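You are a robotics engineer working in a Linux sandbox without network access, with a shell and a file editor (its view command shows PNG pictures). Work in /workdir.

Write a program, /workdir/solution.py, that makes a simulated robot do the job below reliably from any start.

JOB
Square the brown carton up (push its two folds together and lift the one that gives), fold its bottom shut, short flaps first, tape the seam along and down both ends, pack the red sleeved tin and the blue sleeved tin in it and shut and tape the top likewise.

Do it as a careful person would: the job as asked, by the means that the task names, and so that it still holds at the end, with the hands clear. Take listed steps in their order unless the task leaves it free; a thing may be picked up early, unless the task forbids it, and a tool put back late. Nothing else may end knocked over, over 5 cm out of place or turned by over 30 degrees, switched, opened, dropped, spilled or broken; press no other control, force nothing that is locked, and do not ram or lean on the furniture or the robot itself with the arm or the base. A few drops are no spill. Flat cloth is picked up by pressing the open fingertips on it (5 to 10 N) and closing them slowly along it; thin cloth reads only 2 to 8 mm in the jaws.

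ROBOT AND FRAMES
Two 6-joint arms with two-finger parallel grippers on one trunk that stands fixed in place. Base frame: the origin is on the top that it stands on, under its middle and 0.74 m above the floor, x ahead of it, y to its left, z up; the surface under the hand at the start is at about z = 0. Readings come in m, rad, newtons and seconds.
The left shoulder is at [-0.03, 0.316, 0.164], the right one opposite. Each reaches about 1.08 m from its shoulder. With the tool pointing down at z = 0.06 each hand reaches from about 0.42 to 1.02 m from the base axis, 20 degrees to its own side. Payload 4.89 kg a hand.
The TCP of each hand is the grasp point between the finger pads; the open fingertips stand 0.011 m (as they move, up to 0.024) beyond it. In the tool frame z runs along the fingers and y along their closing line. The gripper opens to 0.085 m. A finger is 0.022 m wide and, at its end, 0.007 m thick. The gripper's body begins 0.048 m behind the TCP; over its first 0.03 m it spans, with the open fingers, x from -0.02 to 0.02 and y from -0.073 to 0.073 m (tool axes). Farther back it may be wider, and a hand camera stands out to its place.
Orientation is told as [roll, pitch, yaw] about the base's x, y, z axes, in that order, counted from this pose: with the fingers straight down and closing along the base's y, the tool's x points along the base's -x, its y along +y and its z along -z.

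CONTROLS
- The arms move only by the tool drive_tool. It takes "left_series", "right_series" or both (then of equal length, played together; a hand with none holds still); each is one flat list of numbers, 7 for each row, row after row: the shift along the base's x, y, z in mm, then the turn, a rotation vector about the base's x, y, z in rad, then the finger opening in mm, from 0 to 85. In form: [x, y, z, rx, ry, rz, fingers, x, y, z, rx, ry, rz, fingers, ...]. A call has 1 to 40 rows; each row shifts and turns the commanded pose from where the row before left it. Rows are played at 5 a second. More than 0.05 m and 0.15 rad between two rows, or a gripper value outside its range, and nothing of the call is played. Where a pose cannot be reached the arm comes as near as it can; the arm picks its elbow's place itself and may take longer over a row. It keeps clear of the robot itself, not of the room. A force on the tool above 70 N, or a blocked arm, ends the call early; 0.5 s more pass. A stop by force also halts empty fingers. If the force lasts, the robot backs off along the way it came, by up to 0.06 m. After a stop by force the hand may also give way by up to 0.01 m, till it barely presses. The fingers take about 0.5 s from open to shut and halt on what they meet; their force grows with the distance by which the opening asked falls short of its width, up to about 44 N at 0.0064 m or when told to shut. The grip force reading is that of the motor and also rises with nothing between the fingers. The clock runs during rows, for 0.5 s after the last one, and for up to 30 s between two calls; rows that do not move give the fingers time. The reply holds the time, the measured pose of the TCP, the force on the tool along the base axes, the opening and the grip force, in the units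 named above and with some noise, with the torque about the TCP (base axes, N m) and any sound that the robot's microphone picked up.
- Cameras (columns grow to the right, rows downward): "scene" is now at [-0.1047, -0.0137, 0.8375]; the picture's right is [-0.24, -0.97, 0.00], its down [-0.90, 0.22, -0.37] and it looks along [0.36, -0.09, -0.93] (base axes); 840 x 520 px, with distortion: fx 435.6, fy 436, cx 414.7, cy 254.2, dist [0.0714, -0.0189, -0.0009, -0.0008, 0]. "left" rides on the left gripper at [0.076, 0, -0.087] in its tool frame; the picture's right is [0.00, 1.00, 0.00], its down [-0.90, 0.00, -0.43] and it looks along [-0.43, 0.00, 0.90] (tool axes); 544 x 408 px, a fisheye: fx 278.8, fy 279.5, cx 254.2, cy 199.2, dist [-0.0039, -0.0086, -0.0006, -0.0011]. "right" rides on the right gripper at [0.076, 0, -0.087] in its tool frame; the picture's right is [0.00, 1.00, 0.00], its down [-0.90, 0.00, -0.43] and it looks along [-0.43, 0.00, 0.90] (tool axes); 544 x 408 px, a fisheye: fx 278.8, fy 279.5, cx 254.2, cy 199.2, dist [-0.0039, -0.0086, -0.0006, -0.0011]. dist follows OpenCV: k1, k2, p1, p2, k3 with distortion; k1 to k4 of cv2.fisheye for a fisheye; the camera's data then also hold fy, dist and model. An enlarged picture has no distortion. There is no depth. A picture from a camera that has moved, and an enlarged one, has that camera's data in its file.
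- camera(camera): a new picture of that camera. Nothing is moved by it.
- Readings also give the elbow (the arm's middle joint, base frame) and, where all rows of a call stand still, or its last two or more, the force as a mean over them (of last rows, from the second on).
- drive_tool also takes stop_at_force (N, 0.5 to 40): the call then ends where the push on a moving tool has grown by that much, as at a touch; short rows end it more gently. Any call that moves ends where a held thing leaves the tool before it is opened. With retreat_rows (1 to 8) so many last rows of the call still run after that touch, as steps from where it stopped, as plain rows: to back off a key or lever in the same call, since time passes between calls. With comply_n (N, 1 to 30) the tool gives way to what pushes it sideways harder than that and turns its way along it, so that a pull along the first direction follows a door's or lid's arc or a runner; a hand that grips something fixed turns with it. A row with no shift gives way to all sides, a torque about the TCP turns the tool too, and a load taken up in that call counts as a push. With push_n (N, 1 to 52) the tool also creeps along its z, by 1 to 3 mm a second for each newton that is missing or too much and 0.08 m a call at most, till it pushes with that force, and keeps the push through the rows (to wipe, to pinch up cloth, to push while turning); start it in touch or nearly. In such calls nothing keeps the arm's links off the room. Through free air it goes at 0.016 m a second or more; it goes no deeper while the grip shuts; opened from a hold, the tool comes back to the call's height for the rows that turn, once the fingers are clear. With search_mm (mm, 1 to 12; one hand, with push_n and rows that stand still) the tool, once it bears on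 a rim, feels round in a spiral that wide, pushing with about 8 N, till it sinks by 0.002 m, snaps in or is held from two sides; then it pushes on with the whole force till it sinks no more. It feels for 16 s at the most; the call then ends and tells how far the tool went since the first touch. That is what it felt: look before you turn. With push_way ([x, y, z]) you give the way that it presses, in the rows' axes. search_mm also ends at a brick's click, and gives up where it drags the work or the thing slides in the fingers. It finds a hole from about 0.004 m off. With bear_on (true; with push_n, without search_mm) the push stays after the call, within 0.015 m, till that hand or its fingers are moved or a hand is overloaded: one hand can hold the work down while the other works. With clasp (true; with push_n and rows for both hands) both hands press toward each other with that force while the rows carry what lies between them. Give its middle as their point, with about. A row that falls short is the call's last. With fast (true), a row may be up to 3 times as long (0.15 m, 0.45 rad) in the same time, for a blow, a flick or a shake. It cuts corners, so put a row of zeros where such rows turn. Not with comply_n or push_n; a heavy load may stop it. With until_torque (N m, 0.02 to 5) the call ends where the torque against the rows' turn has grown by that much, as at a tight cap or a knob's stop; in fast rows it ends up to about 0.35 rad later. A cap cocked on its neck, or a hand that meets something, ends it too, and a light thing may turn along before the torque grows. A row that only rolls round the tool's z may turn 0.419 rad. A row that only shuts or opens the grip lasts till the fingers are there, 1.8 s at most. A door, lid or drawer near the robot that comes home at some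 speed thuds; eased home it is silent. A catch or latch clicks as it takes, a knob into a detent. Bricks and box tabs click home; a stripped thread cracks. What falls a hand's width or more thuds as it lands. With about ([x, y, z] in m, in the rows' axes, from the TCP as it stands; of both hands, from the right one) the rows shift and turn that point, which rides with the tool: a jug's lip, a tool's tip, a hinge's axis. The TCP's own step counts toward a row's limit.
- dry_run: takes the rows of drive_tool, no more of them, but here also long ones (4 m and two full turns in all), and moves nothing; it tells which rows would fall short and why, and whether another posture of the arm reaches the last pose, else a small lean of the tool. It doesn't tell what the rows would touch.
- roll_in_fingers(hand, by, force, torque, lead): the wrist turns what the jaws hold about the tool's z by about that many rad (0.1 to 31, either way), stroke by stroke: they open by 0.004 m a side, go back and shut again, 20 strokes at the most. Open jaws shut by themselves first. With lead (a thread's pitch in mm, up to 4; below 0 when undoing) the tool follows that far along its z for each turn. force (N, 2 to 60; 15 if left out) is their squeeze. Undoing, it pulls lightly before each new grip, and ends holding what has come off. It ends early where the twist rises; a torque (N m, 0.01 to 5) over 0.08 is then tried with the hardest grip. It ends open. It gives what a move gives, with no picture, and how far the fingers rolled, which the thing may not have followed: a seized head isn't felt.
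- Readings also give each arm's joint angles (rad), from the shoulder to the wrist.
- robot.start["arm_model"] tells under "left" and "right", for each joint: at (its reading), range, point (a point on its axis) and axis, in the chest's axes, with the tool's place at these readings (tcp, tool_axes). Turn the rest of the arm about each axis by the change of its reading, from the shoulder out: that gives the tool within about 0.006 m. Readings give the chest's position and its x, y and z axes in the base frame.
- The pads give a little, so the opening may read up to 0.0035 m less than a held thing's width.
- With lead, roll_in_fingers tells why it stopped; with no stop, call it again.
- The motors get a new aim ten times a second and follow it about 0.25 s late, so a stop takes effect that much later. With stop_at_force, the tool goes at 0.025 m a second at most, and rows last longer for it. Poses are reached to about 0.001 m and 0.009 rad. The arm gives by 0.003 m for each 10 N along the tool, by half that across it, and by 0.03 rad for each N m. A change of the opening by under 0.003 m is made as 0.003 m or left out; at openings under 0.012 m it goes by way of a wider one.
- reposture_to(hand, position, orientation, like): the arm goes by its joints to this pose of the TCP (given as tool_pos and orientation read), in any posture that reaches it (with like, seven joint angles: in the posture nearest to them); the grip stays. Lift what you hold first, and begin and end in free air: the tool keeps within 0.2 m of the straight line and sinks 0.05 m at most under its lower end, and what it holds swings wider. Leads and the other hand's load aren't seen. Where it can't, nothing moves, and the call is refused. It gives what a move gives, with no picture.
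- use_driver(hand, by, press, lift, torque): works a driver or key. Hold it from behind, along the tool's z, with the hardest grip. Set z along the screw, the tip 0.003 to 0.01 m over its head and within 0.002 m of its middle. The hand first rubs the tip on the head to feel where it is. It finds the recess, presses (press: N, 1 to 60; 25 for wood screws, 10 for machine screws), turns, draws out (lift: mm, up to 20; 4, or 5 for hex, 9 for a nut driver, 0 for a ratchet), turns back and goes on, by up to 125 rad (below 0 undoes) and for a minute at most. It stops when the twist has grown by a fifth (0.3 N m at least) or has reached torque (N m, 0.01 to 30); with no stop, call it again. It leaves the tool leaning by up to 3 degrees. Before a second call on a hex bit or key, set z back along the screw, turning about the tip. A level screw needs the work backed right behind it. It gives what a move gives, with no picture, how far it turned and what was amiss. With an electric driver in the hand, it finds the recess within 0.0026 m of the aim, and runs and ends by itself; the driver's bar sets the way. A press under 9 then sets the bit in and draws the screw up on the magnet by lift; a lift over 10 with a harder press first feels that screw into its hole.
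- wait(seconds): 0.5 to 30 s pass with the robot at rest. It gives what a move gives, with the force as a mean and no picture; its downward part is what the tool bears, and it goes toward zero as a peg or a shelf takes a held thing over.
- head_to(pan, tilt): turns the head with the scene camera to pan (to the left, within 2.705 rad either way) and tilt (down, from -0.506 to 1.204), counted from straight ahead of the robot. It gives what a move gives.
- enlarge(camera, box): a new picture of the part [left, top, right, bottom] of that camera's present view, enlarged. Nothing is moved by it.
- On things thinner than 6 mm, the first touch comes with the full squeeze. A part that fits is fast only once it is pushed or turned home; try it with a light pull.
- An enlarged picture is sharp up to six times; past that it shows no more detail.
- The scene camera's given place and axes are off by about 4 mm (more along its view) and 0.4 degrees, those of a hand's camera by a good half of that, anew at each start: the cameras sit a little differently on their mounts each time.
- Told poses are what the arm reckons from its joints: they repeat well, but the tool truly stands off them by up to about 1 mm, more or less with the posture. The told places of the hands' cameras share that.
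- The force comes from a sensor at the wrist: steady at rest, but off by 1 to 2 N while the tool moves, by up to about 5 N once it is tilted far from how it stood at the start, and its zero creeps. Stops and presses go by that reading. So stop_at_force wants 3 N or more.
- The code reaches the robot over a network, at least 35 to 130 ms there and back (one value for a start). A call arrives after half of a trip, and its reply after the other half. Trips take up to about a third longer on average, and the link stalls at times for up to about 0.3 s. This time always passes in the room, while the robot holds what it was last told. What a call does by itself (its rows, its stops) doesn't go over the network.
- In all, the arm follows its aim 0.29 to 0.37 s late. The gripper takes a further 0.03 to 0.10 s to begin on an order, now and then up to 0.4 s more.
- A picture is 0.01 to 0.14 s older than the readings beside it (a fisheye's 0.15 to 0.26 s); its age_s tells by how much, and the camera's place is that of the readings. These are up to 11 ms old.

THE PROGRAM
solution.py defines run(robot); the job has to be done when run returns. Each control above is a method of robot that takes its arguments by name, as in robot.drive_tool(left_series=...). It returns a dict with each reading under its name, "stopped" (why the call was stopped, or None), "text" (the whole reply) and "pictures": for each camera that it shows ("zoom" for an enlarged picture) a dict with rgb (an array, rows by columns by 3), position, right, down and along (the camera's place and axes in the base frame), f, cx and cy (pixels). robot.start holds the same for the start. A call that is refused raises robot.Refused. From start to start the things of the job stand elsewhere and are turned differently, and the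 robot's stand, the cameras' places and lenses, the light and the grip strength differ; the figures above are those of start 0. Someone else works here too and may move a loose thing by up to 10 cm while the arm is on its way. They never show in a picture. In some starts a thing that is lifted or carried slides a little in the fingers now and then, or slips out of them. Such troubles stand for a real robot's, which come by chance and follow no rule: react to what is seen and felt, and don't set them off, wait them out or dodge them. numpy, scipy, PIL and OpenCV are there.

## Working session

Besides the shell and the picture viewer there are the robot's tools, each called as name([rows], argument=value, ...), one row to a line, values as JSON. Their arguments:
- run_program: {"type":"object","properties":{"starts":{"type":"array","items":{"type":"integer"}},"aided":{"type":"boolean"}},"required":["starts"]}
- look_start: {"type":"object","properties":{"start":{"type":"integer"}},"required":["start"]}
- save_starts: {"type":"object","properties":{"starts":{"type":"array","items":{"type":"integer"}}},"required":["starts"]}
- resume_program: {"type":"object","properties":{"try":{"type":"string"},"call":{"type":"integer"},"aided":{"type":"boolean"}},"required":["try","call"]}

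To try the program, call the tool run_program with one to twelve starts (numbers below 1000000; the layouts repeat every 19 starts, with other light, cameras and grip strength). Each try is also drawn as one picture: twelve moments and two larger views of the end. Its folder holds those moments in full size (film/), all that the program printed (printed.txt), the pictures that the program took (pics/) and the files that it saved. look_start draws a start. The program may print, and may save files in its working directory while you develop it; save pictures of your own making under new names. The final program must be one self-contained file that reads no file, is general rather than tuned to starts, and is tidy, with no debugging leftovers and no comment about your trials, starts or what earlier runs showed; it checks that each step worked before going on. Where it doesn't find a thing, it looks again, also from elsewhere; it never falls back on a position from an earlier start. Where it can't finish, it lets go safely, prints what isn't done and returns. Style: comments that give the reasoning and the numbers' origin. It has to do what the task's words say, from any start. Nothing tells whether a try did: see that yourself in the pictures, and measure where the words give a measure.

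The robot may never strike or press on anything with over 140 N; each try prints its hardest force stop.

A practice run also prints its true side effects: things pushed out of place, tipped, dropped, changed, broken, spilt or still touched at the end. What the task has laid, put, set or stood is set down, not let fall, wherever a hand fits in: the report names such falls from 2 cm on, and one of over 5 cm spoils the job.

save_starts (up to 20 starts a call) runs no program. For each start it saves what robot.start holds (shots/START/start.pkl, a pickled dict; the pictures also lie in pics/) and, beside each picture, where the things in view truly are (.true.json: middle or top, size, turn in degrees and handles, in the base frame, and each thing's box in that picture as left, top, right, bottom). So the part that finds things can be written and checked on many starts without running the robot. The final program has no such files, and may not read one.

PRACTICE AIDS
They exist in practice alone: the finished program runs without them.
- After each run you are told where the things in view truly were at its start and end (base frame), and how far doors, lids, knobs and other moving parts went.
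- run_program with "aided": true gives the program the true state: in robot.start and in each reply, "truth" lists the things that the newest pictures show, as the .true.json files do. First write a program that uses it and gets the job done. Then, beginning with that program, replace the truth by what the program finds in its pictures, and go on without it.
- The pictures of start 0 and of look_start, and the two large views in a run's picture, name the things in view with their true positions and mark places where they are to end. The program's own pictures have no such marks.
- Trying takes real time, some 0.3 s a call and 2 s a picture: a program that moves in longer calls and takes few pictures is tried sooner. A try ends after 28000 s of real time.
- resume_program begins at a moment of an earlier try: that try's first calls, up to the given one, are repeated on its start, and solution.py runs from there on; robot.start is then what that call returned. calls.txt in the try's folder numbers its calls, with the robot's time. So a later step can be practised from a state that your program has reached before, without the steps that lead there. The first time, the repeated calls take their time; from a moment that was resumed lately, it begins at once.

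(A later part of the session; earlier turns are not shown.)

```bash
cd /workdir; sed -n 720,1200p src/e_job.py
```

```text
        self.forget(name)
        self.cell.drive({arm: reaching(place, grip)[2:]}, 0.015, 0.08)

    def open(self, arm, opening):
        self.held.pop(arm.side, None)
        arm.load = NO_LOAD
        self.cell.grip(arm, opening)

    def leave(self, arm, name, place, grip):
        """Let go of a thing that is on the table, and take the hand off it."""
        self.open(arm, JAWS[name] if name == "gun" else arm.width + 0.016)
        self.set_place(name, place)
        self.cell.drive({arm: [lined_up(arm.aim, grip)]}, 0.025)

    def put(self, arm, place):
        """Set a held thing down on the table."""
        name, grip, _ = self.held[arm.side]
        *tilts, touch = rising(place, grip)
        self.cell.travel(arm, raised(touch, 0.05))
        self.cell.lower(arm, touch, 15, 0.035)
        if tilts:
            self.cell.drive({arm: tilts[::-1]}, 0.015, 0.08)
        self.leave(arm, name, place, grip)

    def is_parked(self, name):
        return name in self.packed or name in self.parked and is_near(self.places[name], self.parked[name], 0.012, 10)

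    def park_tins(self):
        """Move each tin that is in the way, or that the worker cannot take as it has to for packing."""
        for name in sorted([name for name in TINS if not self.is_parked(name)], key=lambda name: -self.places[name][0, 3]):
            spots = self.plan.tin_spots(name, self.places[name], self.folding_site, self.reserved[name])
            if spots and not self.move_tin(name, spots):
                return self.drag(name, self.plan.freeing(name, self.places[name], TIN_GRIPS))
            self.parked[name] = self.places[name]

    def tin_is_at_hand(self, name):
        return any(self.plan.handling(self.plan.worker, name, [self.places[name]], grip)[0] > 0.002 for grip in PACKING_GRIPS)

    def make_way_to(self, name):
        """Let the worker get at a tin: the gun may have been laid beside it, or else it needs another spot."""
        if not self.gun_is_home():
            return self.return_gun()
        self.parked.pop(name, None)
        self.park_tins()

    def move_tin(self, name, spots):
        """Carry a tin to one of the spots, if a hand has room to grip it."""
        for grips in TIN_GRIPS, HIGH_GRIPS:
            try:
                move = self.plan.carrying(self.cell.arms, name, self.places[name], grips, spots)
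            except Trouble:
                continue
            spot, grip = move.way
            self.lift(move.arm, name, self.pick(move.arm, name, [grip]))
            self.put(move.arm, spot)
            return True

    def move_gun(self, move):
        """Take the gun to a spot, sliding it if there is a way: lifted flat, it pivots in a weak grip."""
        arm, (spot, grip) = move.arm, move.way
        self.pick(arm, "gun", [grip])
        way = self.plan.sliding(arm, self.places["gun"], grip, spot)
        if way:
            self.cell.drive({arm: way}, 0.015, 0.08)
            self.leave(arm, "gun", spot, grip)
        else:
            self.lift(arm, "gun", grip)
            arm.load = drooping(arm.load)
            self.put(arm, spot)

    def gun_is_at_hand(self):
        return self.plan.handling(self.plan.worker, "gun", [self.places["gun"]], self.plan.taping_grip)[0] > 0.002

    def gun_is_home(self):
        return is_near(self.places["gun"], self.home("gun"), 0.03, 18)

    def gun_is_aside(self):
        return self.gun_is_home() or clear_of(self.reserved["gun"], "gun", self.places["gun"]) > 0

    def fetch_gun(self):
        """Lay the gun where the worker can take it for taping; if it has fallen into a corner, draw it out first."""
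        try:
            move = self.plan.fetching(self.places["gun"], self.home("gun"), self.reserved["gun"])
        except Trouble:
            return self.drag("gun", self.plan.freeing("gun", self.places["gun"], GUN_GRIPS))
        self.move_gun(move)

    def return_gun(self):
        """Lay the gun back, as near to where it lay as an arm has room; by way of a handier spot if need be."""
        steps = sorted(product((0, 0.015, -0.015), (0, 0.015, -0.015), (0, 10, -10)), key=np.count_nonzero)
        try:
            move = self.plan.carrying(self.cell.arms, "gun", self.places["gun"], GUN_GRIPS, shifted(self.home("gun"), np.array(steps)))
        except Trouble:
            return self.fetch_gun()
        self.move_gun(move)

    # ---- making room

    def survey(self):
        for name, place in self.eyes.survey().items():
            self.set_place(name, place)

    def choose_sites(self):
        """Decide where each step is done. The tins are left out of that: they will make way."""
        plan, gun, flat = self.plan, self.places["gun"], self.places["carton"]
        with plan.supposing(without=["carton", *TINS]):
            try:
                self.folding_site, taping = plan.folding_site(gun)
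            except Trouble:   # there is no room between the arms
                plan.give_work_to(self.right)
                self.folding_site, taping = plan.folding_site(gun)
            (self.turning_site, self.sense), turning = plan.turning_site(self.folding_site)
            (self.squaring_site, slide), squaring = plan.squaring_site(flat, self.folding_site, plan.squaring_sites())
            if least_room(*squaring) < ENOUGH:   # search more finely round there
                nearby = shifted(self.squaring_site, np.array(list(product(sweep(-0.012, 0.012, 0.006), sweep(-0.012, 0.012, 0.006), sweep(-4, 4, 2)))))
                (self.squaring_site, slide), squaring = plan.squaring_site(flat, self.folding_site, nearby)
            self.rolling_site, standing = plan.rolling_site(lying_box(self.squaring_site @ pose(X * slide)), self.folding_site)
            self.reserved["gun"] = swept(*taping[:-1], *turning)
            with plan.supposing(box=upside_down(plan.for_taping(self.folding_site)).roofed()):
                fetching = plan.fetching(gun, gun, self.reserved["gun"])
        self.reserved.update(dict.fromkeys(TINS, swept(*taping[:-1], *turning, *squaring[:2], *standing, fetching)))

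    @staticmethod
    def will_do(place, site, moves_of):
        """Whether a place has room for the moves that are to be made there; at the site itself any room has to do."""
        with suppress(Trouble):
            return least_room(*moves_of()) > (0 if is_at(place, site) else 0.006)

    def carton_is_placed(self):
        flat = self.places.get("carton")
        return self.box or self.will_do(flat, self.squaring_site, lambda: self.plan.squaring_site(flat, self.folding_site)[1])

    def drag_carton(self):
        self.drag("carton", self.plan.dragging(self.places["carton"], self.squaring_site))

    def drag(self, name, move):
        """Press the fingertips on a thing and draw it over the table; rubber holds better on it than wood does."""
        cell, arm, poses = self.cell, move.arm, move.poses
        cell.begin(move)
        self.check_in_place()
        unloaded = arm.force
        cell.lower(arm, raised(poses[1], 0.002), 12)
        cell.press(arm, -Z, 18, 0.0003, unloaded)
        sunk = arm.aim[2, 3] - poses[1][2, 3]
        self.set_place(name, move.way)
        cell.drive({arm: [raised(tool, sunk) for tool in poses[1:-1]]}, 0.012, 0.05, settle=True)
        cell.drive({arm: poses[-1:]}, 0.02)

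    def box_is_placed(self, moves_of, site):
        ground = self.box.ground()
        return is_near(ground, site(), 0.025, 10) and self.will_do(ground, site(), lambda: moves_of(self.box))

    def steer(self, site):
        """Bring the standing box to a site: by a flap if one stands up, half way if there is no room for more, or else clasped."""
        box, plan, ground = self.box, self.plan, self.box.ground()
        ways = [(partial(plan.steering, box, blend(ground, site(), share)), self.draw_by_flap) for share in (1, 0.5) if box.upper_end not in box.flat_ends]
        # Drawn far lengthwise by one wall, a box that is open at both ends racks by over 10 degrees.
        racks = not box.shut and min(box.folded[:2]) < 30 and abs((site() - ground)[:3, 3] @ ground[:3, 0]) > 0.045
        ways.insert(0 if racks else 2, (partial(plan.shifting, box, site()), self.clasp))
        for planning, action in ways:
            try:
                planned = planning()
            except Trouble:
                continue
            return action(planned)
        raise Trouble("no room to bring the box to its place")

    def draw_by_flap(self, move):
        cell, box = self.cell, self.box
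        cell.begin(move)
        self.check_in_place()
        self.pinch(move)
        self.set_box(box.but(frame=move.way), box)
        cell.play([move], 2, -1, 0.01, 0.06)
        cell.grip(move.arm, 0.02)
        cell.play([move], -1, None, 0.02)

    def pinch(self, move):
        """Go to a move's second pose and grip a flap there; in two steps, so that the box is not jerked."""
        self.cell.play([move], 1, 2, 0.008, guard=6)
        self.cell.grip(move.arm, 0.012)
        self.cell.grip(move.arm, SHUT)
        if not 0.001 < move.arm.width < 0.007:
            raise Trouble("the fingers missed the flap")

    # ---- squaring and turning

    def square(self):
        """Push the folds together, lift the one that gives, and fold it past square so that it stays."""
        cell, left, right = self.cell, self.left, self.right
        flat, first = (self.box.frame @ inverse(lying_box(np.eye(4)).frame), self.box.angle) if self.box else (self.places["carton"], 2)
        slide = 0 if self.box else self.plan.squaring_site(flat, self.folding_site)[0][1]   # a carton that has stayed half open is finished where it is
        slid = flat @ pose(X * slide)

        def arc(frame, start, end, gap, lift):
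            return [giving_fold_hand(frame, angle, gap, lift) for angle in sweep(start, end, 5)]

        fixed, giving = self.plan.together(*self.plan.squaring(flat, slide, first))
        cell.begin(fixed, giving)
        self.check_in_place()
        cell.drive({left: [fixed_fold_hand(flat, 0.012)], right: arc(flat, first, first, 0.012, -0.0007)}, 0.008, guard=15, settle=True)
        unloaded, box = right.force, lying_box(slid)
        self.set_box(box, *[box.but(angle=angle) for angle in range(84, 10, -6)])
        cell.drive({left: [fixed_fold_hand(flat, -0.002)], right: arc(flat, first, first, -0.002, -0.0007)}, 0.002, settle=True)
        if first < 15:   # from about 12 N on, the fold rises with the fingertips
            cell.press(right, -flat[:3, 0], 16, 0.0004, unloaded)
            squeeze = (right.aim - giving_fold_hand(flat, first, 0, -0.0007))[:3, 3] @ flat[:3, 0]
            cell.drive({right: arc(flat, first, 15, squeeze, -0.0007)}, 0.003, settle=True)
            if (right.force - unloaded) @ flat[:3, 0] < 5:
                raise Trouble("the fingertips slipped off the fold")
        start = np.clip(first, 30, 75)
        cell.drive({right: arc(flat, start, max(start, 60), -0.002, 0.001)}, 0.008)
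        cell.drive({left: [fixed_fold_hand(slid, -0.002)], right: [pose((slid - flat)[:3, 3]) @ right.aim]}, 0.008)
        # The left fingers lean out of the rising wall's way; then the right ones, which now sit in the
        # notch of their fold, hold the box down alone.
        cell.drive({left: [fixed_fold_hand(slid, 0.003, 0.0095, 25)], right: arc(slid, max(start, 65), 90, 0, -0.001)}, 0.012)
        cell.drive({right: arc(slid, 90, 90, 0, -0.005)}, 0.002)
        cell.drive({left: [fixed_fold_hand(slid, 0.015, 0.012, 25), *fixed.poses[-2:]]}, 0.015)
        cell.fold_back(left)
        # The creases spring back by about 45 degrees, less the longer they are held.
        cell.drive({right: [giving_fold_hand(slid, angle, 0, -0.004 * (135 - angle) / 45) for angle in sweep(95, 135, 5)]}, 0.01)
        cell.wait(5)
        cell.drive({right: arc(slid, 130, 80, 0, 0.001) + arc(slid, 80, 80, 0.02, 0.04)}, 0.012)

    def roll(self, axis, sense, start, end):
        """Roll the box a quarter turn, on its way to `end`; if there is more room for that, shift it to `start` first."""
        is_away = (np.abs(shift_to(self.box, axis, start)) > [0.012, 0.012, 5]).any()
        ways = [(sense, end), (0, start)][:1 + is_away]
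        self.clasp(self.plan.best(ways, lambda way: self.plan.rolling(self.box, axis, *way), "to clasp the box")[1])

    def clasp(self, pair):
        """Take the box between both hands and carry it through their moves."""
        cell, box = self.cell, self.box
        cell.begin(*pair)
        self.check_in_place()
        cell.play(pair, 1, 2, 0.02, settle=True)
        turner = max(pair, key=lambda move: move.opening)
        arm, pivot = turner.arm, cell.other(turner.arm)
        outward = unit((turner.poses[1] - turner.poses[2])[:3, 3])
        unloaded, untwisted, apart_force = arm.force, arm.torque, arm.force - pivot.force
        cell.play(pair, 2, 3, 0.003, settle=True)
        if (arm.force - pivot.force - apart_force) @ outward / 2 < 1.5:
            raise Trouble("the hands missed the box")
        # On one fingertip alone the box would lag far behind the turn, so the hand tilts until both bear.
        tips, axis, tilts = fingertip(arm.aim[:3, :3], turner.opening, -outward), np.cross(arm.aim[:3, 1], outward), []
        while len(tilts) < 8 and len(set(tilts)) < 2:
            push = arm.force - unloaded
            tipping = (arm.torque - untwisted - np.cross(arm.aim[:3, :3] @ tips, push)) @ axis
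            if abs(tipping) < 0.04 + 0.012 * abs(push @ outward):   # 0.04 N m is the sensor's noise
                break
            tilts.append(0.7 * np.sign(tipping))
            cell.drive({arm: [placed(tips, apply(arm.aim, tips), turn(axis, tilts[-1]) @ arm.aim[:3, :3])]}, settle=True)
        turner.poses = list(turner.poses @ inverse(turner.poses[2]) @ arm.aim)
        self.set_box(box.but(frame=pair[0].way), box)
        for first, last, step in ((3, -3, 0.015), (-3, -1, 0.005), (-1, None, 0.02)):
            cell.play(pair, first, last, step)

    def stand_bottom_up(self):
        self.roll(X, -1, self.rolling_site.frame, half_way(self.rolling_site, self.folding_site))

    def lay_on_end(self):
        self.roll(Y, self.sense * np.sign(self.box.frame[:3, 0] @ self.turning_site[:3, 0]), self.turning_site, self.turning_site)

    def stand_upright(self):
        self.roll(Y, np.sign(self.box.frame[2, 0]), self.turning_site, self.turning_site)

    # ---- flaps

    def long_flaps_are_clear(self):
        """A long flap that leans in by over 2 degrees is in the way of the short ones' corners."""
        return self.flaps_clear.get(self.box.upper_end, max(self.box.folded[2:]) < 2)

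    def spread_long_flaps(self):
        """Bend the long flaps out by 20 degrees; they spring back to about 6."""
        cell, box, pair = self.cell, self.box, self.plan.spreading(self.box)
        cell.begin(*pair)
        self.check_in_place()
        cell.play(pair, 1, 2, 0.008, guard=6)
        self.set_box(box.but(folded=box.folded[:2] + (-6, -6)))
        cell.play(pair, 2, None, 0.008, guard=15)
        self.flaps_clear[box.upper_end] = True

    def fold_short_flaps(self):
        """Fold the short flaps well past flat; they spring back to about 65 degrees."""
        cell, box, pair = self.cell, self.box, self.plan.short_folding(self.box)
        cell.begin(*pair)
        self.check_in_place()
        cell.play(pair, 1, 2, 0.008, guard=6)
        self.set_box(box.but(folded=(65, 65) + box.folded[2:]), box)
        self.flaps_clear[box.upper_end] = False   # if another try is needed, they were not
        cell.play(pair, 2, 4, 0.005, guard=9)   # a crease takes 4 N; further on, a flap may also rub along the long ones
        cell.play(pair, 4, -3, 0.005, guard=20)
        cell.wait(2)
        cell.play(pair, -3, None, 0.015)

    def fold_long_flaps(self):
        """Fold the long flaps over the short ones; they spring back to about 52 degrees.

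        A long flap would jam on the edge of a short one that stands up, so the right hand holds both
        short flaps down until a long one covers them. Its crease takes more force than the table's
        friction holds, so the left hand pinches that flap and turns it, which also keeps the box in place.
        """
        cell, box, left, right = self.cell, self.box, self.left, self.right
        pinch, hold, first, second = self.plan.long_folding(box)
        cell.begin(pinch, hold)
        self.check_in_place()
        self.pinch(pinch)
        cell.drive({right: [raised(hold.poses[1], 0.045)]}, 0.02)
        cell.lower(right, hold.poses[1], 15)
        self.shapes = [box.but(folded=box.folded[:2] + (52, 52))]
        cell.play([pinch], 2, -3, 0.006, 0.07)
        cell.play([hold], 0, 1, 0.02)
        for move in first, second:
            cell.begin(move, staying=cell.other(move.arm))
            unloaded = move.arm.force
            cell.play([move], 1, 2, 0.02)
            cell.play([move], 2, -3, 0.005, guard=15)
            cell.press(move.arm, -Z, 10, 0.0003, unloaded)
            if move is first:
                cell.play([pinch], -3, -1, 0.006, 0.07)
                cell.grip(left, 0.02)
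                cell.play([pinch], -1, None, 0.015)
        cell.play([first, second], -3, None, 0.015)

    # ---- tape

    def tape(self):
        """One strip up the near end wall, along the seam and down the far end wall, cut there."""
        cell, box, plan = self.cell, self.box, self.plan
        worker, helper = plan.worker, plan.helper
        ground, top, spot = plan.taping_frame(box), box.top(), self.places["gun"]
        wall, over = OUTER[0] + ROLLER_RADIUS, top + ROLLER_RADIUS
        grip = self.pick(worker, "gun", [plan.taping_grip])
        self.lift(worker, "gun", grip)

        def tool(along, height, tilt, push=0 * Z):
            """The tool pose for the roller there, advanced by as much as arm and grip give under `push`."""
            gun = ground @ gun_pose(along, height, tilt)
            lever, push = apply(gun, ROLLER) - apply(gun, grip[:3, 3]), ground[:3, :3] @ push
            return pose(0.0003 * push + 0.04 * np.cross(np.cross(lever, push), lever)) @ gun @ grip

        def roller():
            return apply(inverse(ground) @ worker.tool @ inverse(grip), ROLLER)

        def stroke(way, *stations):
            """Roll through stations (along, height, tilt, force), pressing that way; return the aim's last offset."""
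            offset, direction = np.eye(4), ground[:3, :3] @ way
            for *where, force in stations:
                goal = tool(*where, force * way)
                cell.drive({worker: [offset @ goal]}, 0.005, settle=True)
                cell.press(worker, direction, force, (goal - tool(*where))[:3, 3] @ direction / force, unloaded)
                offset = pose((worker.aim - goal)[:3, 3])
            return offset

        def hold_down(move):
            free = helper.force
            cell.drive({helper: [raised(move.poses[1], -0.004)]}, 0.008, settle=True)
            cell.press(helper, -Z, 16, 0.0003, free)

        # The gun goes to the box by the shortest way. That arm then hides the box from the head, so the
        # presses that follow have to tell whether it is still there.
        cell.travel(worker, tool(-wall - 0.04, top - LEG, START_TILT))
        if worker is self.left:   # the right one's camera sees only the handle's end
            grip = self.eyes.grip_on_gun(worker, grip)
        if not is_near(grip, plan.taping_grip, 0.012, 10):   # farther, and the pads are no longer full on the handle
            raise Trouble("the gun has slid in the fingers")
        _, ahead, behind = plan.taping(box, grip)
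        cell.begin(ahead, staying=worker)
        hold_down(ahead)
        cell.drive({worker: [tool(-wall - 0.015, top - LEG - 0.002, START_TILT)]}, 0.008, settle=True)
        self.shapes = [box.but(folded=box.folded[:2] + (angle, angle)) for angle in (90, 52)]
        unloaded, cell.heard = worker.force, ""
        # The tape takes from 4 N on. The grip bears 0.9 N m, which sets the forces that go with each tilt.
        stroke(X, *[(-wall, top - depth, START_TILT, 5.7) for depth in (LEG + 0.002, 0.03, 0.006)])
        ground = ground @ pose(X * (roller()[0] + wall - 0.002))   # where the wall was felt; the pads gave 2 mm
        cell.drive({worker: [tool(-wall + 0.009, over + 0.004, START_TILT), tool(-0.095, over + 0.004, START_TILT)]}, 0.003)
        offset = stroke(-Z, (-0.095, over, START_TILT, 11), (-0.07, over, START_TILT + 5, 11))
        if "rip" not in cell.heard:
            raise Trouble("no tape is coming off the roll")
        grip = pose(-X * offset[2, 3]) @ grip   # the hand sits that much nearer the nose than it seemed
        cell.play([ahead], 0, 1, 0.02)
        cell.grip(helper, SHUT)   # it has to get past the other hand
        cell.fold_back(helper)
        offset = stroke(-Z, (-0.05, over, 16, 11), (-0.02, over, 24, 10), (0.02, over, 32, 9), (0.06, over, 40, 8))
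        cell.blocks["box"] = box.body()
        cell.begin(behind, staying=worker)
        hold_down(behind)
        # Pushed down on the edge, the roller would wedge there and shove the box, so it goes round it free.
        cell.drive({worker: [offset @ tool(0.098, over, END_TILT, -7 * Z), tool(wall - 0.007, over - 0.003, END_TILT),
                           tool(wall + 0.002, over - 0.009, END_TILT), tool(wall + 0.007, top - 0.012, END_TILT)]}, 0.004, settle=True)
        unloaded = worker.force   # the sensor's zero has shifted with the tilt
        offset = stroke(-X, (wall, top - 0.012, END_TILT, 3), *[(wall, top - depth, END_TILT, 5.7) for depth in (0.012, 0.03, LEG)])
        for tilt in sweep(46, CUT_TILT, 2):   # standing the gun up brings its blade to the tape
            cell.drive({worker: [offset @ tool(wall, top - LEG, tilt, -4.7 * X)]}, 0.005, 0.03)
            if "snap" in cell.heard:
                break
        cell.drive({worker: [tool(wall + 0.03, top - LEG, tilt)]}, 0.008)
        cell.play([behind], 0, 1, 0.02)
        cell.blocks["box"] = box.blocks()
        self.put(worker, spot)

    # ---- packing

    def pack(self, name, corner):
        """Lay a tin lengthwise in one half of the box."""
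        cell, worker = self.cell, self.plan.worker
        above, inside, aside, down = self.plan.packing(self.box, corner).poses[:4]
        self.lift(worker, name, self.pick(worker, name, PACKING_GRIPS))
        cell.travel(worker, above)
        self.check_in_place()
        self.shoved = False   # if this tin finds no room, the other one is pushed once more
        cell.drive({worker: [inside, aside]}, 0.008, 0.05, guard=8)
        cell.lower(worker, down, 12)
        self.open(worker, worker.width + 0.008)
        cell.drive({worker: [aside, inside, above]}, 0.015, 0.08)

    def shove(self):
        """Push the first tin to its wall with shut fingers, which makes room for the other one."""
        cell, worker = self.cell, self.plan.worker
        above, inside, _, _, *push = self.plan.packing(self.box, 1).poses
        cell.travel(worker, above, SHUT)
        self.check_in_place()
        cell.drive({worker: [inside, *push]}, 0.008, 0.04, guard=10)
        cell.drive({worker: [inside, above]}, 0.015, 0.08)
        self.shoved = True

    # ---- the whole

    def steps(self):
        """Each step's name and stages. A stage is a test and the action that makes it hold; the last one is the step itself."""
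        tins = (lambda: all(map(self.is_parked, TINS))), self.park_tins
        gun_aside = self.gun_is_aside, self.return_gun

        def placed_for(moves_of, site=lambda: self.folding_site):
            return partial(self.box_is_placed, moves_of, site), partial(self.steer, site)

        def closing(name, end):
            return [(f"fold the {name}'s short flaps", tins, gun_aside, placed_for(self.plan.closing),
                     (self.long_flaps_are_clear, self.spread_long_flaps), (lambda: min(self.box.folded[:2]) > 45, self.fold_short_flaps)),
                    (f"fold the {name}'s long flaps", tins, gun_aside, placed_for(self.plan.long_folding),
                     (lambda: min(self.box.folded[2:]) > 40, self.fold_long_flaps)),
                    (f"tape the {name}", tins, placed_for(self.plan.taping, lambda: self.plan.for_taping(self.folding_site)),
                     (self.gun_is_at_hand, self.fetch_gun), (lambda: end in self.box.shut, self.tape))]

        def packing(name, corner, *stages):
            return (f"pack the {name}", tins, gun_aside, placed_for(lambda box: [self.plan.packing(box, corner)]), *stages,
                    (partial(self.tin_is_at_hand, name), partial(self.make_way_to, name)), (lambda: name in self.packed, partial(self.pack, name, corner)))

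        return [("square the carton", tins, (self.carton_is_placed, self.drag_carton), (lambda: self.box and self.box.angle > 80, self.square)),
                ("stand it bottom up", tins, (lambda: self.box.upper_end == -1, self.stand_bottom_up)),
                *closing("bottom", -1),
                ("turn the box over", tins, gun_aside, (lambda: self.box.upper_end > -1, self.lay_on_end), (lambda: self.box.upper_end == 1, self.stand_upright)),
                packing("red tin", 1), packing("blue tin", -1, (lambda: self.shoved, self.shove)),
                *closing("top", 1),
                ("put the tape gun back", (self.gun_is_home, self.return_gun))]

    def accomplish(self, stages):
        """Act on the first stage that does not hold and look at the outcome, until the last one holds.

        A preparation that will not come right is left at that: the step may have room all the same.
        """
        tries = Counter()
        while not stages[-1][0]():
            action = next((action for holds, action in stages if tries[action] < TRIES and not holds()), None)
            if action is None:
                raise Trouble(f"it did not work in {TRIES} tries")
            tries[action] += 1
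            self.attempt(action)

    def attempt(self, action):
        """Act and look at the outcome. After a mishap in either, let go and look again."""
        for _ in range(TRIES):
            try:
                action()
                return self.look_around()
            except (Trouble, self.cell.robot.Refused) as trouble:
                print(f"Letting go and looking again: {trouble}.")
                action = self.let_go
        raise Trouble("the mishaps do not end")
```

```bash
cd /workdir; awk '$1+0>=566 && $1+0<=650' runs/091_start325/calls.txt | cut -c1-220 | head -100; ls runs/091_start325 runs/091_start325/film
```

```text
566 1657.4 s drive_tool
567 1661.1 s drive_tool
568 1664.2 s drive_tool
569 1668.1 s drive_tool
570 1672.2 s drive_tool
571 1673.7 s drive_tool
572 1675.2 s drive_tool
573 1676.7 s drive_tool
574 1678.2 s drive_tool
575 1679.7 s drive_tool
576 1681.2 s drive_tool
577 1685.3 s drive_tool
578 1686.8 s drive_tool
579 1688.3 s drive_tool
580 1689.8 s drive_tool
581 1691.3 s drive_tool
582 1692.8 s drive_tool
583 1694.3 s drive_tool
584 1695.8 s drive_tool
585 1697.3 s drive_tool
586 1699.0 s drive_tool
587 1699.1 s camera
588 1704.0 s drive_tool
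589 1708.3 s drive_tool
590 1711.0 s drive_tool
591 1715.4 s drive_tool
592 1717.1 s drive_tool
593 1718.6 s drive_tool
594 1723.9 s drive_tool
595 1724.0 s camera
596 1726.8 s enlarge
597 1730.7 s drive_tool
598 1731.8 s wait
599 1731.9 s camera
600 1735.6 s drive_tool
601 1741.4 s drive_tool
602 1742.5 s wait
603 1742.6 s camera
604 1748.7 s drive_tool
605 1753.8 s drive_tool
606 1754.9 s wait
607 1755.0 s camera
608 1756.9 s drive_tool
609 1759.6 s drive_tool
610 1761.3 s drive_tool
611 1771.5 s drive_tool
612 1773.2 s drive_tool
613 1774.7 s drive_tool
614 1780.4 s drive_tool
615 1780.5 s camera
616 1781.3 s enlarge
runs/091_start325:
calls.txt
film
film.png
pics
printed.txt
solution.py

runs/091_start325/film:
00_0s.png
01_179s.png
02_503s.png
03_657s.png
04_1026s.png
05_1147s.png
06_1283s.png
07_1354s.png
08_1421s.png
09_1541s.png
10_1699s.png
11_1781s.png
```

```bash
cd /workdir; grep -n "def press" -B2 -A32 src/b_arm.py; grep -n "def spreading" -A32 src/e_job.py; cat /tmp/q16.py; grep -n "def hand_picture" -A16 src/d_see.py; grep -n "def box(self" -A28 src/d_see.py
```

```text
315-        self.note(self.robot.wait(seconds=seconds))
316-
317:    def press(self, arm, direction, force, give, unloaded):
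318-        """Creep until the tool pushes with `force` N; it yields by `give` m per N; `unloaded` reads as none."""
319-        for _ in range(8):
320-            missing = force - (unloaded - arm.force) @ direction
321-            if abs(missing) < 0.3 + 0.11 * force:
322-                return
323-            self.drive({arm: [pose(direction * np.clip(missing * give, -0.006, 0.006)) @ arm.aim]}, 0.003, settle=True)
324-        raise Trouble(f"the {arm.side} hand found nothing to press on")
325-
326-    def lower(self, arm, goal, guard, early=0.015):
327-        """Go down to a pose, or to a touch up to `early` short of it: what a hand holds may have slid."""
328-        try:
329-            self.drive({arm: [goal]}, 0.005, guard=guard)
330-        except Trouble:
331-            if apart(arm.tool, goal)[0] > early:
332-                raise
333-
334-    def withdraw(self):
335-        """Take the hands off whatever they are at: steep or loaded ones straight up, others back along themselves."""
336-        paths = {}
337-        for arm in self.arms:
338-            way = Z if len(arm.load) or arm.tool[2, 2] < -cos(20) else -arm.tool[:3, 2]
339-            moves = [Move([pose(way * distance) @ arm.aim]) for distance in (0, 0.04, 0.08, 0.14, 0.2)]
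340-            paths[arm] = moves[np.minimum(self.rate(arm, moves, arm.width, arm.load, beside=NO_LOAD), PLENTY).argmax()].poses
341-        with suppress(Trouble):   # what counts is that the way on is found from wherever they get to
342-            self.drive(paths, 0.015)
343-
344-    def way_to(self, arm, goal, opening):
345-        """Tool poses that take an arm through free air to the joint angles `goal`."""
346-        other = self.other(arm).balls()
347-
348-        def clearance(joints):
349-            balls, own = arm.body(joints, max(opening, arm.width), arm.load)
461:    def spreading(self, box):
462-        """Both hands' moves that bend a long flap outward each, from inside."""
463-        asides = (0, 15, -15) if self.worker is self.left else (0, -30, 45)   # there the left hand has to keep off the right arm
464-
465-        def moves(outward):
466-            found = []
467-            for lean, aside, camera in product((20, 10, 30), asides, (outward, -outward)):
468-                rotation = turn(Y, aside) @ leaning(outward, lean, camera)
469-                inside, out = (box.ground() @ touching(outward * far + Z * (box.top() + 0.05), rotation, SHUT, outward)
470-                               for far in (0.05 if abs(aside) < 20 else 0.022, 0.096))   # leant far aside, a knuckle hangs as low as the flap's edge
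471-                found.append(Move([raised(inside, 0.06), inside, out, inside, raised(inside, 0.06)]))
472-            return found
473-
474-        with self.supposing(box=box.walls()):
475-            return self.cell.choose_pair(moves(Y), SHUT, moves(-Y), SHUT, "box")
476-
477-    def short_folding(self, box):
478-        """Both hands' moves that fold a short flap each, so that their pushes cancel."""
479-        ground, top = box.ground(), box.top()
480-
481-        def moves(outward):
482-            hinge, found = outward * INNER[0] + Z * (top - 2 * CARD), []
483-            for lean, aside, camera in product((20, 10, 30), (0, 10, -10), (1, -1)):
484-                rotation = turn(X, aside) @ leaning(outward, lean, camera * outward)
485-                poses = [flap_hand(ground, hinge, outward, rotation, angle) for angle in (-20, *sweep(0, 120, 10), 90, 50)]
486-                found.append(Move([raised(poses[0], 0.05), *poses, raised(poses[-1], 0.06)]))
487-            return found
488-
489-        with self.supposing(box=box.body(*[([0, side * INNER[1], top], [INNER[0], CARD, FLAP]) for side in (1, -1)])):
490-            return self.cell.choose_pair(moves(X), SHUT, moves(-X), SHUT, "box")
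491-
492-    def long_folding(self, box):
493-        """The moves that turn one long flap by its corner, hold the short ones down meanwhile, and shut each long one."""
import sys; sys.path.insert(0,'/workdir/dev')
from see import *
j=job_at('088_start268',4); p=j.plan
for shut in ((),):
  for d in ([0,0,0],[0.005,0,2],[-0.005,0,-2],[0,0.005,0],[0,-0.005,0]):
    box=S.upside_down(S.shifted(j.folding_site,np.array([d]))[0]); j.set_box(box)
    pair=p.spreading(box)
    for m in pair:
        t=S.inverse(box.ground())@m.poses[1]; print(d,m.arm.side,round(m.room*1000),'p',t[:3,3],'z',t[:3,2],'x',t[:3,0],'top',box.top()-S.CARD+S.FLAP)
472:    def hand_picture(self, arm):
473-        self.cell.wait(0.5)   # its pictures are up to 0.26 s old
474-        fingers = [[*apply(arm.tool, [0, side * (arm.width / 2 + out), along]), radius] for side in (1, -1)
475-                   for out, along, radius in ((0.004, 0.01, 0.014), (0.008, -0.008, 0.016), (0.016, -0.03, 0.022), (-0.02, -0.068, 0.025))]
476-        hiding = np.vstack([fingers, POST_BALLS, self.cell.other(arm).balls()])
477-        return Picture(self.robot.camera(camera=arm.side)["pictures"][arm.side], hiding)
478-
479-    def views(self):
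480-        """Pictures of the table from ever other places."""
481-        yield from map(self.look, range(len(self.turns)))
482-        left, right = self.cell.arms
483-        for arm, x, y in ((left, 0.54, -0.03), (right, 0.4, -0.45), (right, 0.3, -0.7), (left, 0.2, 0.08), (left, 0.4, 0.25)):
484-            with suppress(Trouble):
485-                self.cell.travel(arm, pose([x, y, 0.36], TOOL_DOWN))
486-                yield self.hand_picture(arm)
487-
488-    def find_things(self, names, known):
550:    def box(self, picture, shapes):
551-        """Where the box is and what shape it has, from this picture or else from others; and a close-up of it."""
552-        for picture in chain([picture], self.views()):
553-            box, score = find_box(picture, shapes, self.cell.clutter)
554-            if score > BOX_FOUND:
555-                picture = self.close_up(box.frame[:3, 3], 0.22)
556-                # Card against card shows little, so it takes the close-up to tell which flaps are folded.
557-                box = best_fit(picture, [box.but(folded=folded) for folded in {shape.folded for shape in shapes}])[0]
558-                return fit_box(picture, fit_shape(picture, box))[0], picture
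559-        raise Trouble("could not find the box")
560-
561-    def tins_in(self, box, arm):
562-        """The tins whose sleeves show on the floor of the box, to a hand above it."""
563-        points = footprint(-INNER[0] + 0.01, INNER[0] - 0.01, INNER[1] - 0.01, 0.004)[:, :3] + Z * 2 * TIN[2]
564-        colours, seen = self.hand_picture(arm).sample(apply(box.ground(), points), 0.002)
565-        colours = colours[seen > 0.95] - np.median(colours[seen > 0.95], 0)
566-        # A sleeve's top is a sixth of that area; a third of one will do.
567-        return {name for name, colour in zip(TINS, (RED, BLUE / 1.5)) if (colours @ colour > 0.5).sum() > len(points) / 18}
568-
```

View /workdir/runs/091_start325/film/10_1699s.png

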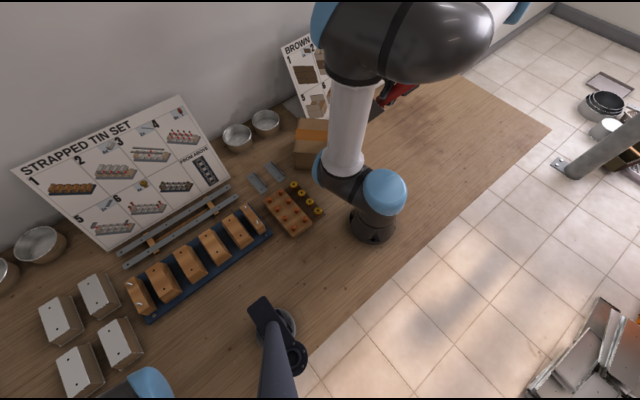

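```bash
cd /workdir; python - <<'E'
import cv2,numpy as np
r='runs/091_start325/pics/'
ims=[cv2.imread(r+n+'.png') for n in ('618_scene','627_zoom','630_right','647_zoom')]
ims=[cv2.resize(i,(int(i.shape[1]*450/i.shape[0]),450)) for i in ims]
a=np.hstack(ims[:2]); b=np.hstack(ims[2:]); W=max(a.shape[1],b.shape[1])
pad=lambda i: np.pad(i,((0,0),(0,W-i.shape[1]),(0,0)))
cv2.imwrite('v/c.png',np.vstack([pad(a),pad(b)]))
E
awk '$1+0>=520 && $1+0<=566' runs/091_start325/calls.txt | tr '\n' ';'
```

```text
520 1527.2 s drive_tool;521 1528.7 s drive_tool;522 1531.4 s drive_tool;523 1537.5 s drive_tool;524 1540.9 s drive_tool;525 1541.0 s camera;526 1543.8 s enlarge;527 1550.5 s drive_tool;528 1550.6 s camera;529 1555.2 s drive_tool;530 1556.9 s drive_tool;531 1558.6 s drive_tool;532 1560.9 s drive_tool;533 1562.5 s drive_tool;534 1563.8 s drive_tool;535 1570.9 s drive_tool;536 1571.0 s camera;537 1573.6 s enlarge;538 1579.3 s drive_tool;539 1580.4 s wait;540 1580.5 s camera;541 1582.1 s drive_tool;542 1584.7 s drive_tool;543 1586.4 s drive_tool;544 1591.5 s drive_tool;545 1598.4 s drive_tool;546 1607.0 s drive_tool;547 1610.3 s drive_tool;548 1611.8 s drive_tool;549 1613.3 s drive_tool;550 1614.8 s drive_tool;551 1616.3 s drive_tool;552 1617.8 s drive_tool;553 1619.9 s drive_tool;554 1622.4 s drive_tool;555 1624.1 s drive_tool;556 1626.5 s drive_tool;557 1628.8 s drive_tool;558 1630.3 s drive_tool;559 1633.6 s drive_tool;560 1635.3 s drive_tool;561 1636.8 s drive_tool;562 1639.9 s drive_tool;563 1641.4 s drive_tool;564 1643.1 s drive_tool;565 1645.2 s drive_tool;566 1657.4 s drive_tool;
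```

View /workdir/v/c.png

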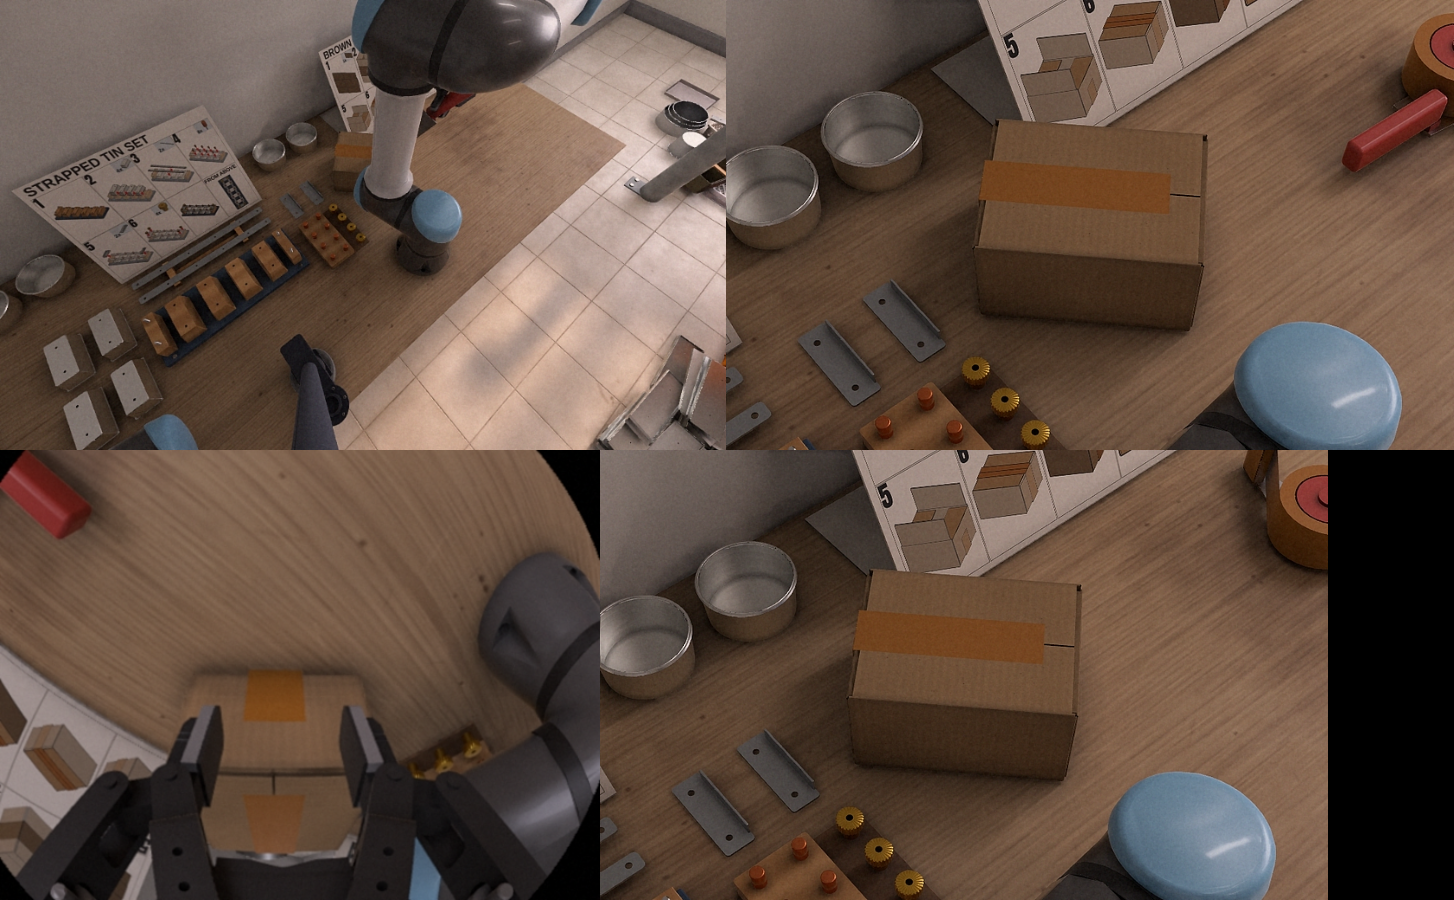

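```bash
cd /workdir; python - <<'E'
import re
for run in ('091_start325','090_start306','089_start287'):
    import glob,os
    if not os.path.exists('runs/'+run): continue
    L=[l.split() for l in open('runs/%s/calls.txt'%run) if l[0].isdigit()]
    T=[(int(l[0]),float(l[1]),l[3]) for l in L]
    # long sequences without a camera
    seq=[]
    for a,b in zip(T,T[1:]):
        if b[2] in('camera','enlarge'):
            if len(seq)>38: print(run,' '.join(seq)); print()
            seq=[]
        else: seq.append('%d:%.1f'%(b[0],b[1]-a[1]))
E
grep -n "TILT" src/c_things.py; grep -n "def gun_pose" -A12 src/c_things.py; grep -n "def drive" -A48 src/b_arm.py; grep -n "def begin" -A25 src/b_arm.py
```

```text
091_start325 270:1.6 271:2.6 272:1.9 273:5.1 274:6.5 275:8.9 276:3.3 277:1.5 278:1.5 279:1.5 280:1.5 281:2.2 282:2.5 283:1.5 284:2.3 285:2.3 286:3.3 287:1.7 288:1.5 289:3.1 290:1.7 291:2.1 292:19.2 293:4.3 294:3.1 295:3.9 296:4.1 297:4.3 298:5.5 299:3.3 300:1.7 301:1.5 302:1.6 303:6.9 304:1.9 305:1.5 306:1.5 307:1.5 308:2.1 309:2.1 310:1.3 311:1.2 312:1.1 313:1.7 314:1.1 315:1.1 316:5.5 317:3.4 318:2.9 319:4.3 320:1.7 321:1.5 322:6.2

091_start325 541:1.6 542:2.6 543:1.7 544:5.1 545:6.9 546:8.6 547:3.3 548:1.5 549:1.5 550:1.5 551:1.5 552:1.5 553:2.1 554:2.5 555:1.7 556:2.4 557:2.3 558:1.5 559:3.3 560:1.7 561:1.5 562:3.1 563:1.5 564:1.7 565:2.1 566:12.2 567:3.7 568:3.1 569:3.9 570:4.1 571:1.5 572:1.5 573:1.5 574:1.5 575:1.5 576:1.5 577:4.1 578:1.5 579:1.5 580:1.5 581:1.5 582:1.5 583:1.5 584:1.5 585:1.5 586:1.7

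089_start287 170:1.3 171:2.7 172:1.9 173:5.2 174:6.9 175:7.0 176:3.3 177:1.6 178:1.5 179:1.6 180:1.5 181:1.5 182:2.2 183:2.5 184:2.4 185:1.5 186:2.4 187:3.3 188:1.8 189:1.5 190:1.6 191:1.5 192:3.2 193:1.5 194:1.7 195:2.2 196:16.9 197:2.7 198:3.2 199:1.5 200:4.0 201:4.1 202:4.2 203:1.5 204:5.8 205:3.4 206:1.5 207:1.6 208:1.5 209:7.1 210:2.0 211:1.5 212:1.6 213:1.5 214:2.2 215:2.1 216:1.4 217:1.1 218:1.2 219:2.0 220:1.1 221:1.2 222:5.8 223:3.0 224:3.0 225:4.3 226:1.7 227:1.6 228:6.0

274:    def drive(self, paths, step=0.045, swing=0.14, guard=None, settle=False):
275-        """Take hands through lists of poses in step, at most `step` m and `swing` rad a row.
276-
277-        With `guard` (N) an unexpected touch ends the move. `settle` ends it with still rows, so
278-        that the force is read as a mean.
279-        """
280-        rows = {arm: [arm.aim] for arm in paths}
281-        for k in range(max(map(len, paths.values()))):
282-            goals = {arm: path[min(k, len(path) - 1)] for arm, path in paths.items()}
283-            count = int(max((apart(rows[arm][-1], goal) / np.array([step, swing])).max()
284-                            for arm, goal in goals.items()) - 1e-6) + 1
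285-            for arm, goal in goals.items():
286-                rows[arm] += [blend(rows[arm][-1], goal, (n + 1) / count) for n in range(count)]
287-        series = {}
288-        for arm, poses in rows.items():
289-            poses += poses[-1:] * 3 * settle
290-            series[arm] = np.array([[*(b[:3, 3] - a[:3, 3]) * 1000, *twist(a, b), arm.opening * 1000]
291-                                    for a, b in zip(poses, poses[1:])])
292-        for first in range(0, max(map(len, series.values())), 40):
293-            call = {f"{arm.side}_series": part[first:first + 40].ravel().tolist() for arm, part in series.items()}
294-            reply = self.robot.drive_tool(**call, **({"stop_at_force": guard} if guard else {}))
295-            self.note(reply)
296-            for arm, poses in rows.items():
297-                arm.aim = poses[min(first + 40, len(poses) - 1)]
298-                short, cut_off = apart(arm.aim, arm.tool)[0], f"{arm.side} hand out of reach" in reply["text"]
299-                if reply["stopped"] or cut_off:
300-                    arm.aim = arm.tool   # after either, the controller goes on from where the tool is
301-                if short > (0.004 if cut_off else 0.02) and not reply["stopped"]:
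302-                    raise Trouble(f"the {arm.side} arm fell short")
303-            if any(f"{arm.side} hand): the held thing left" in str(reply["stopped"]) and not len(arm.load) for arm in paths):
304-                # Card that both fingers only pushed on can count as held; that is no reason to stop.
305-                row = first + int(re.search(r"row (\d+)", reply["stopped"])[1])
306-                return self.drive({arm: poses[row:] for arm, poses in rows.items()}, step, swing, guard, settle)
307-            if reply["stopped"]:
308-                raise Trouble(f"a move was stopped ({reply['stopped']})")
309-
310-    def grip(self, arm, opening):
311-        arm.opening = opening
312-        self.drive({arm: [arm.aim]}, settle=True)
313-
314-    def wait(self, seconds):
315-        self.note(self.robot.wait(seconds=seconds))
316-
317-    def press(self, arm, direction, force, give, unloaded):
318-        """Creep until the tool pushes with `force` N; it yields by `give` m per N; `unloaded` reads as none."""
319-        for _ in range(8):
320-            missing = force - (unloaded - arm.force) @ direction
321-            if abs(missing) < 0.3 + 0.11 * force:
322-                return
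383:    def begin(self, *moves, staying=None):
384-        """Bring the hands to the first poses of their moves."""
385-        for move in moves:
386-            self.travel(move.arm, move.poses[0], move.opening, staying)
387-            staying = move.arm
388-
389-    def play(self, moves, first, last, *pace, **options):
390-        """Drive the poses from `first` up to `last` of one move, or of two together."""
391-        self.drive({move.arm: move.poses[first:last] for move in moves}, *pace, **options)
392-
393-    def fold_back(self, *arms):
394-        """Take arms out of the way and out of the scene camera's view."""
395-        for arm in sorted(arms, key=lambda arm: -arm.tool[2, 3]):
396-            if np.abs(arm.joints - arm.folded_back)[:5].max() > 0.1:
397-                poses = self.way_to(arm, arm.folded_back, arm.opening)
398-                arm.aim = arm.tool
399-                self.drive({arm: poses})
400-
401-
```

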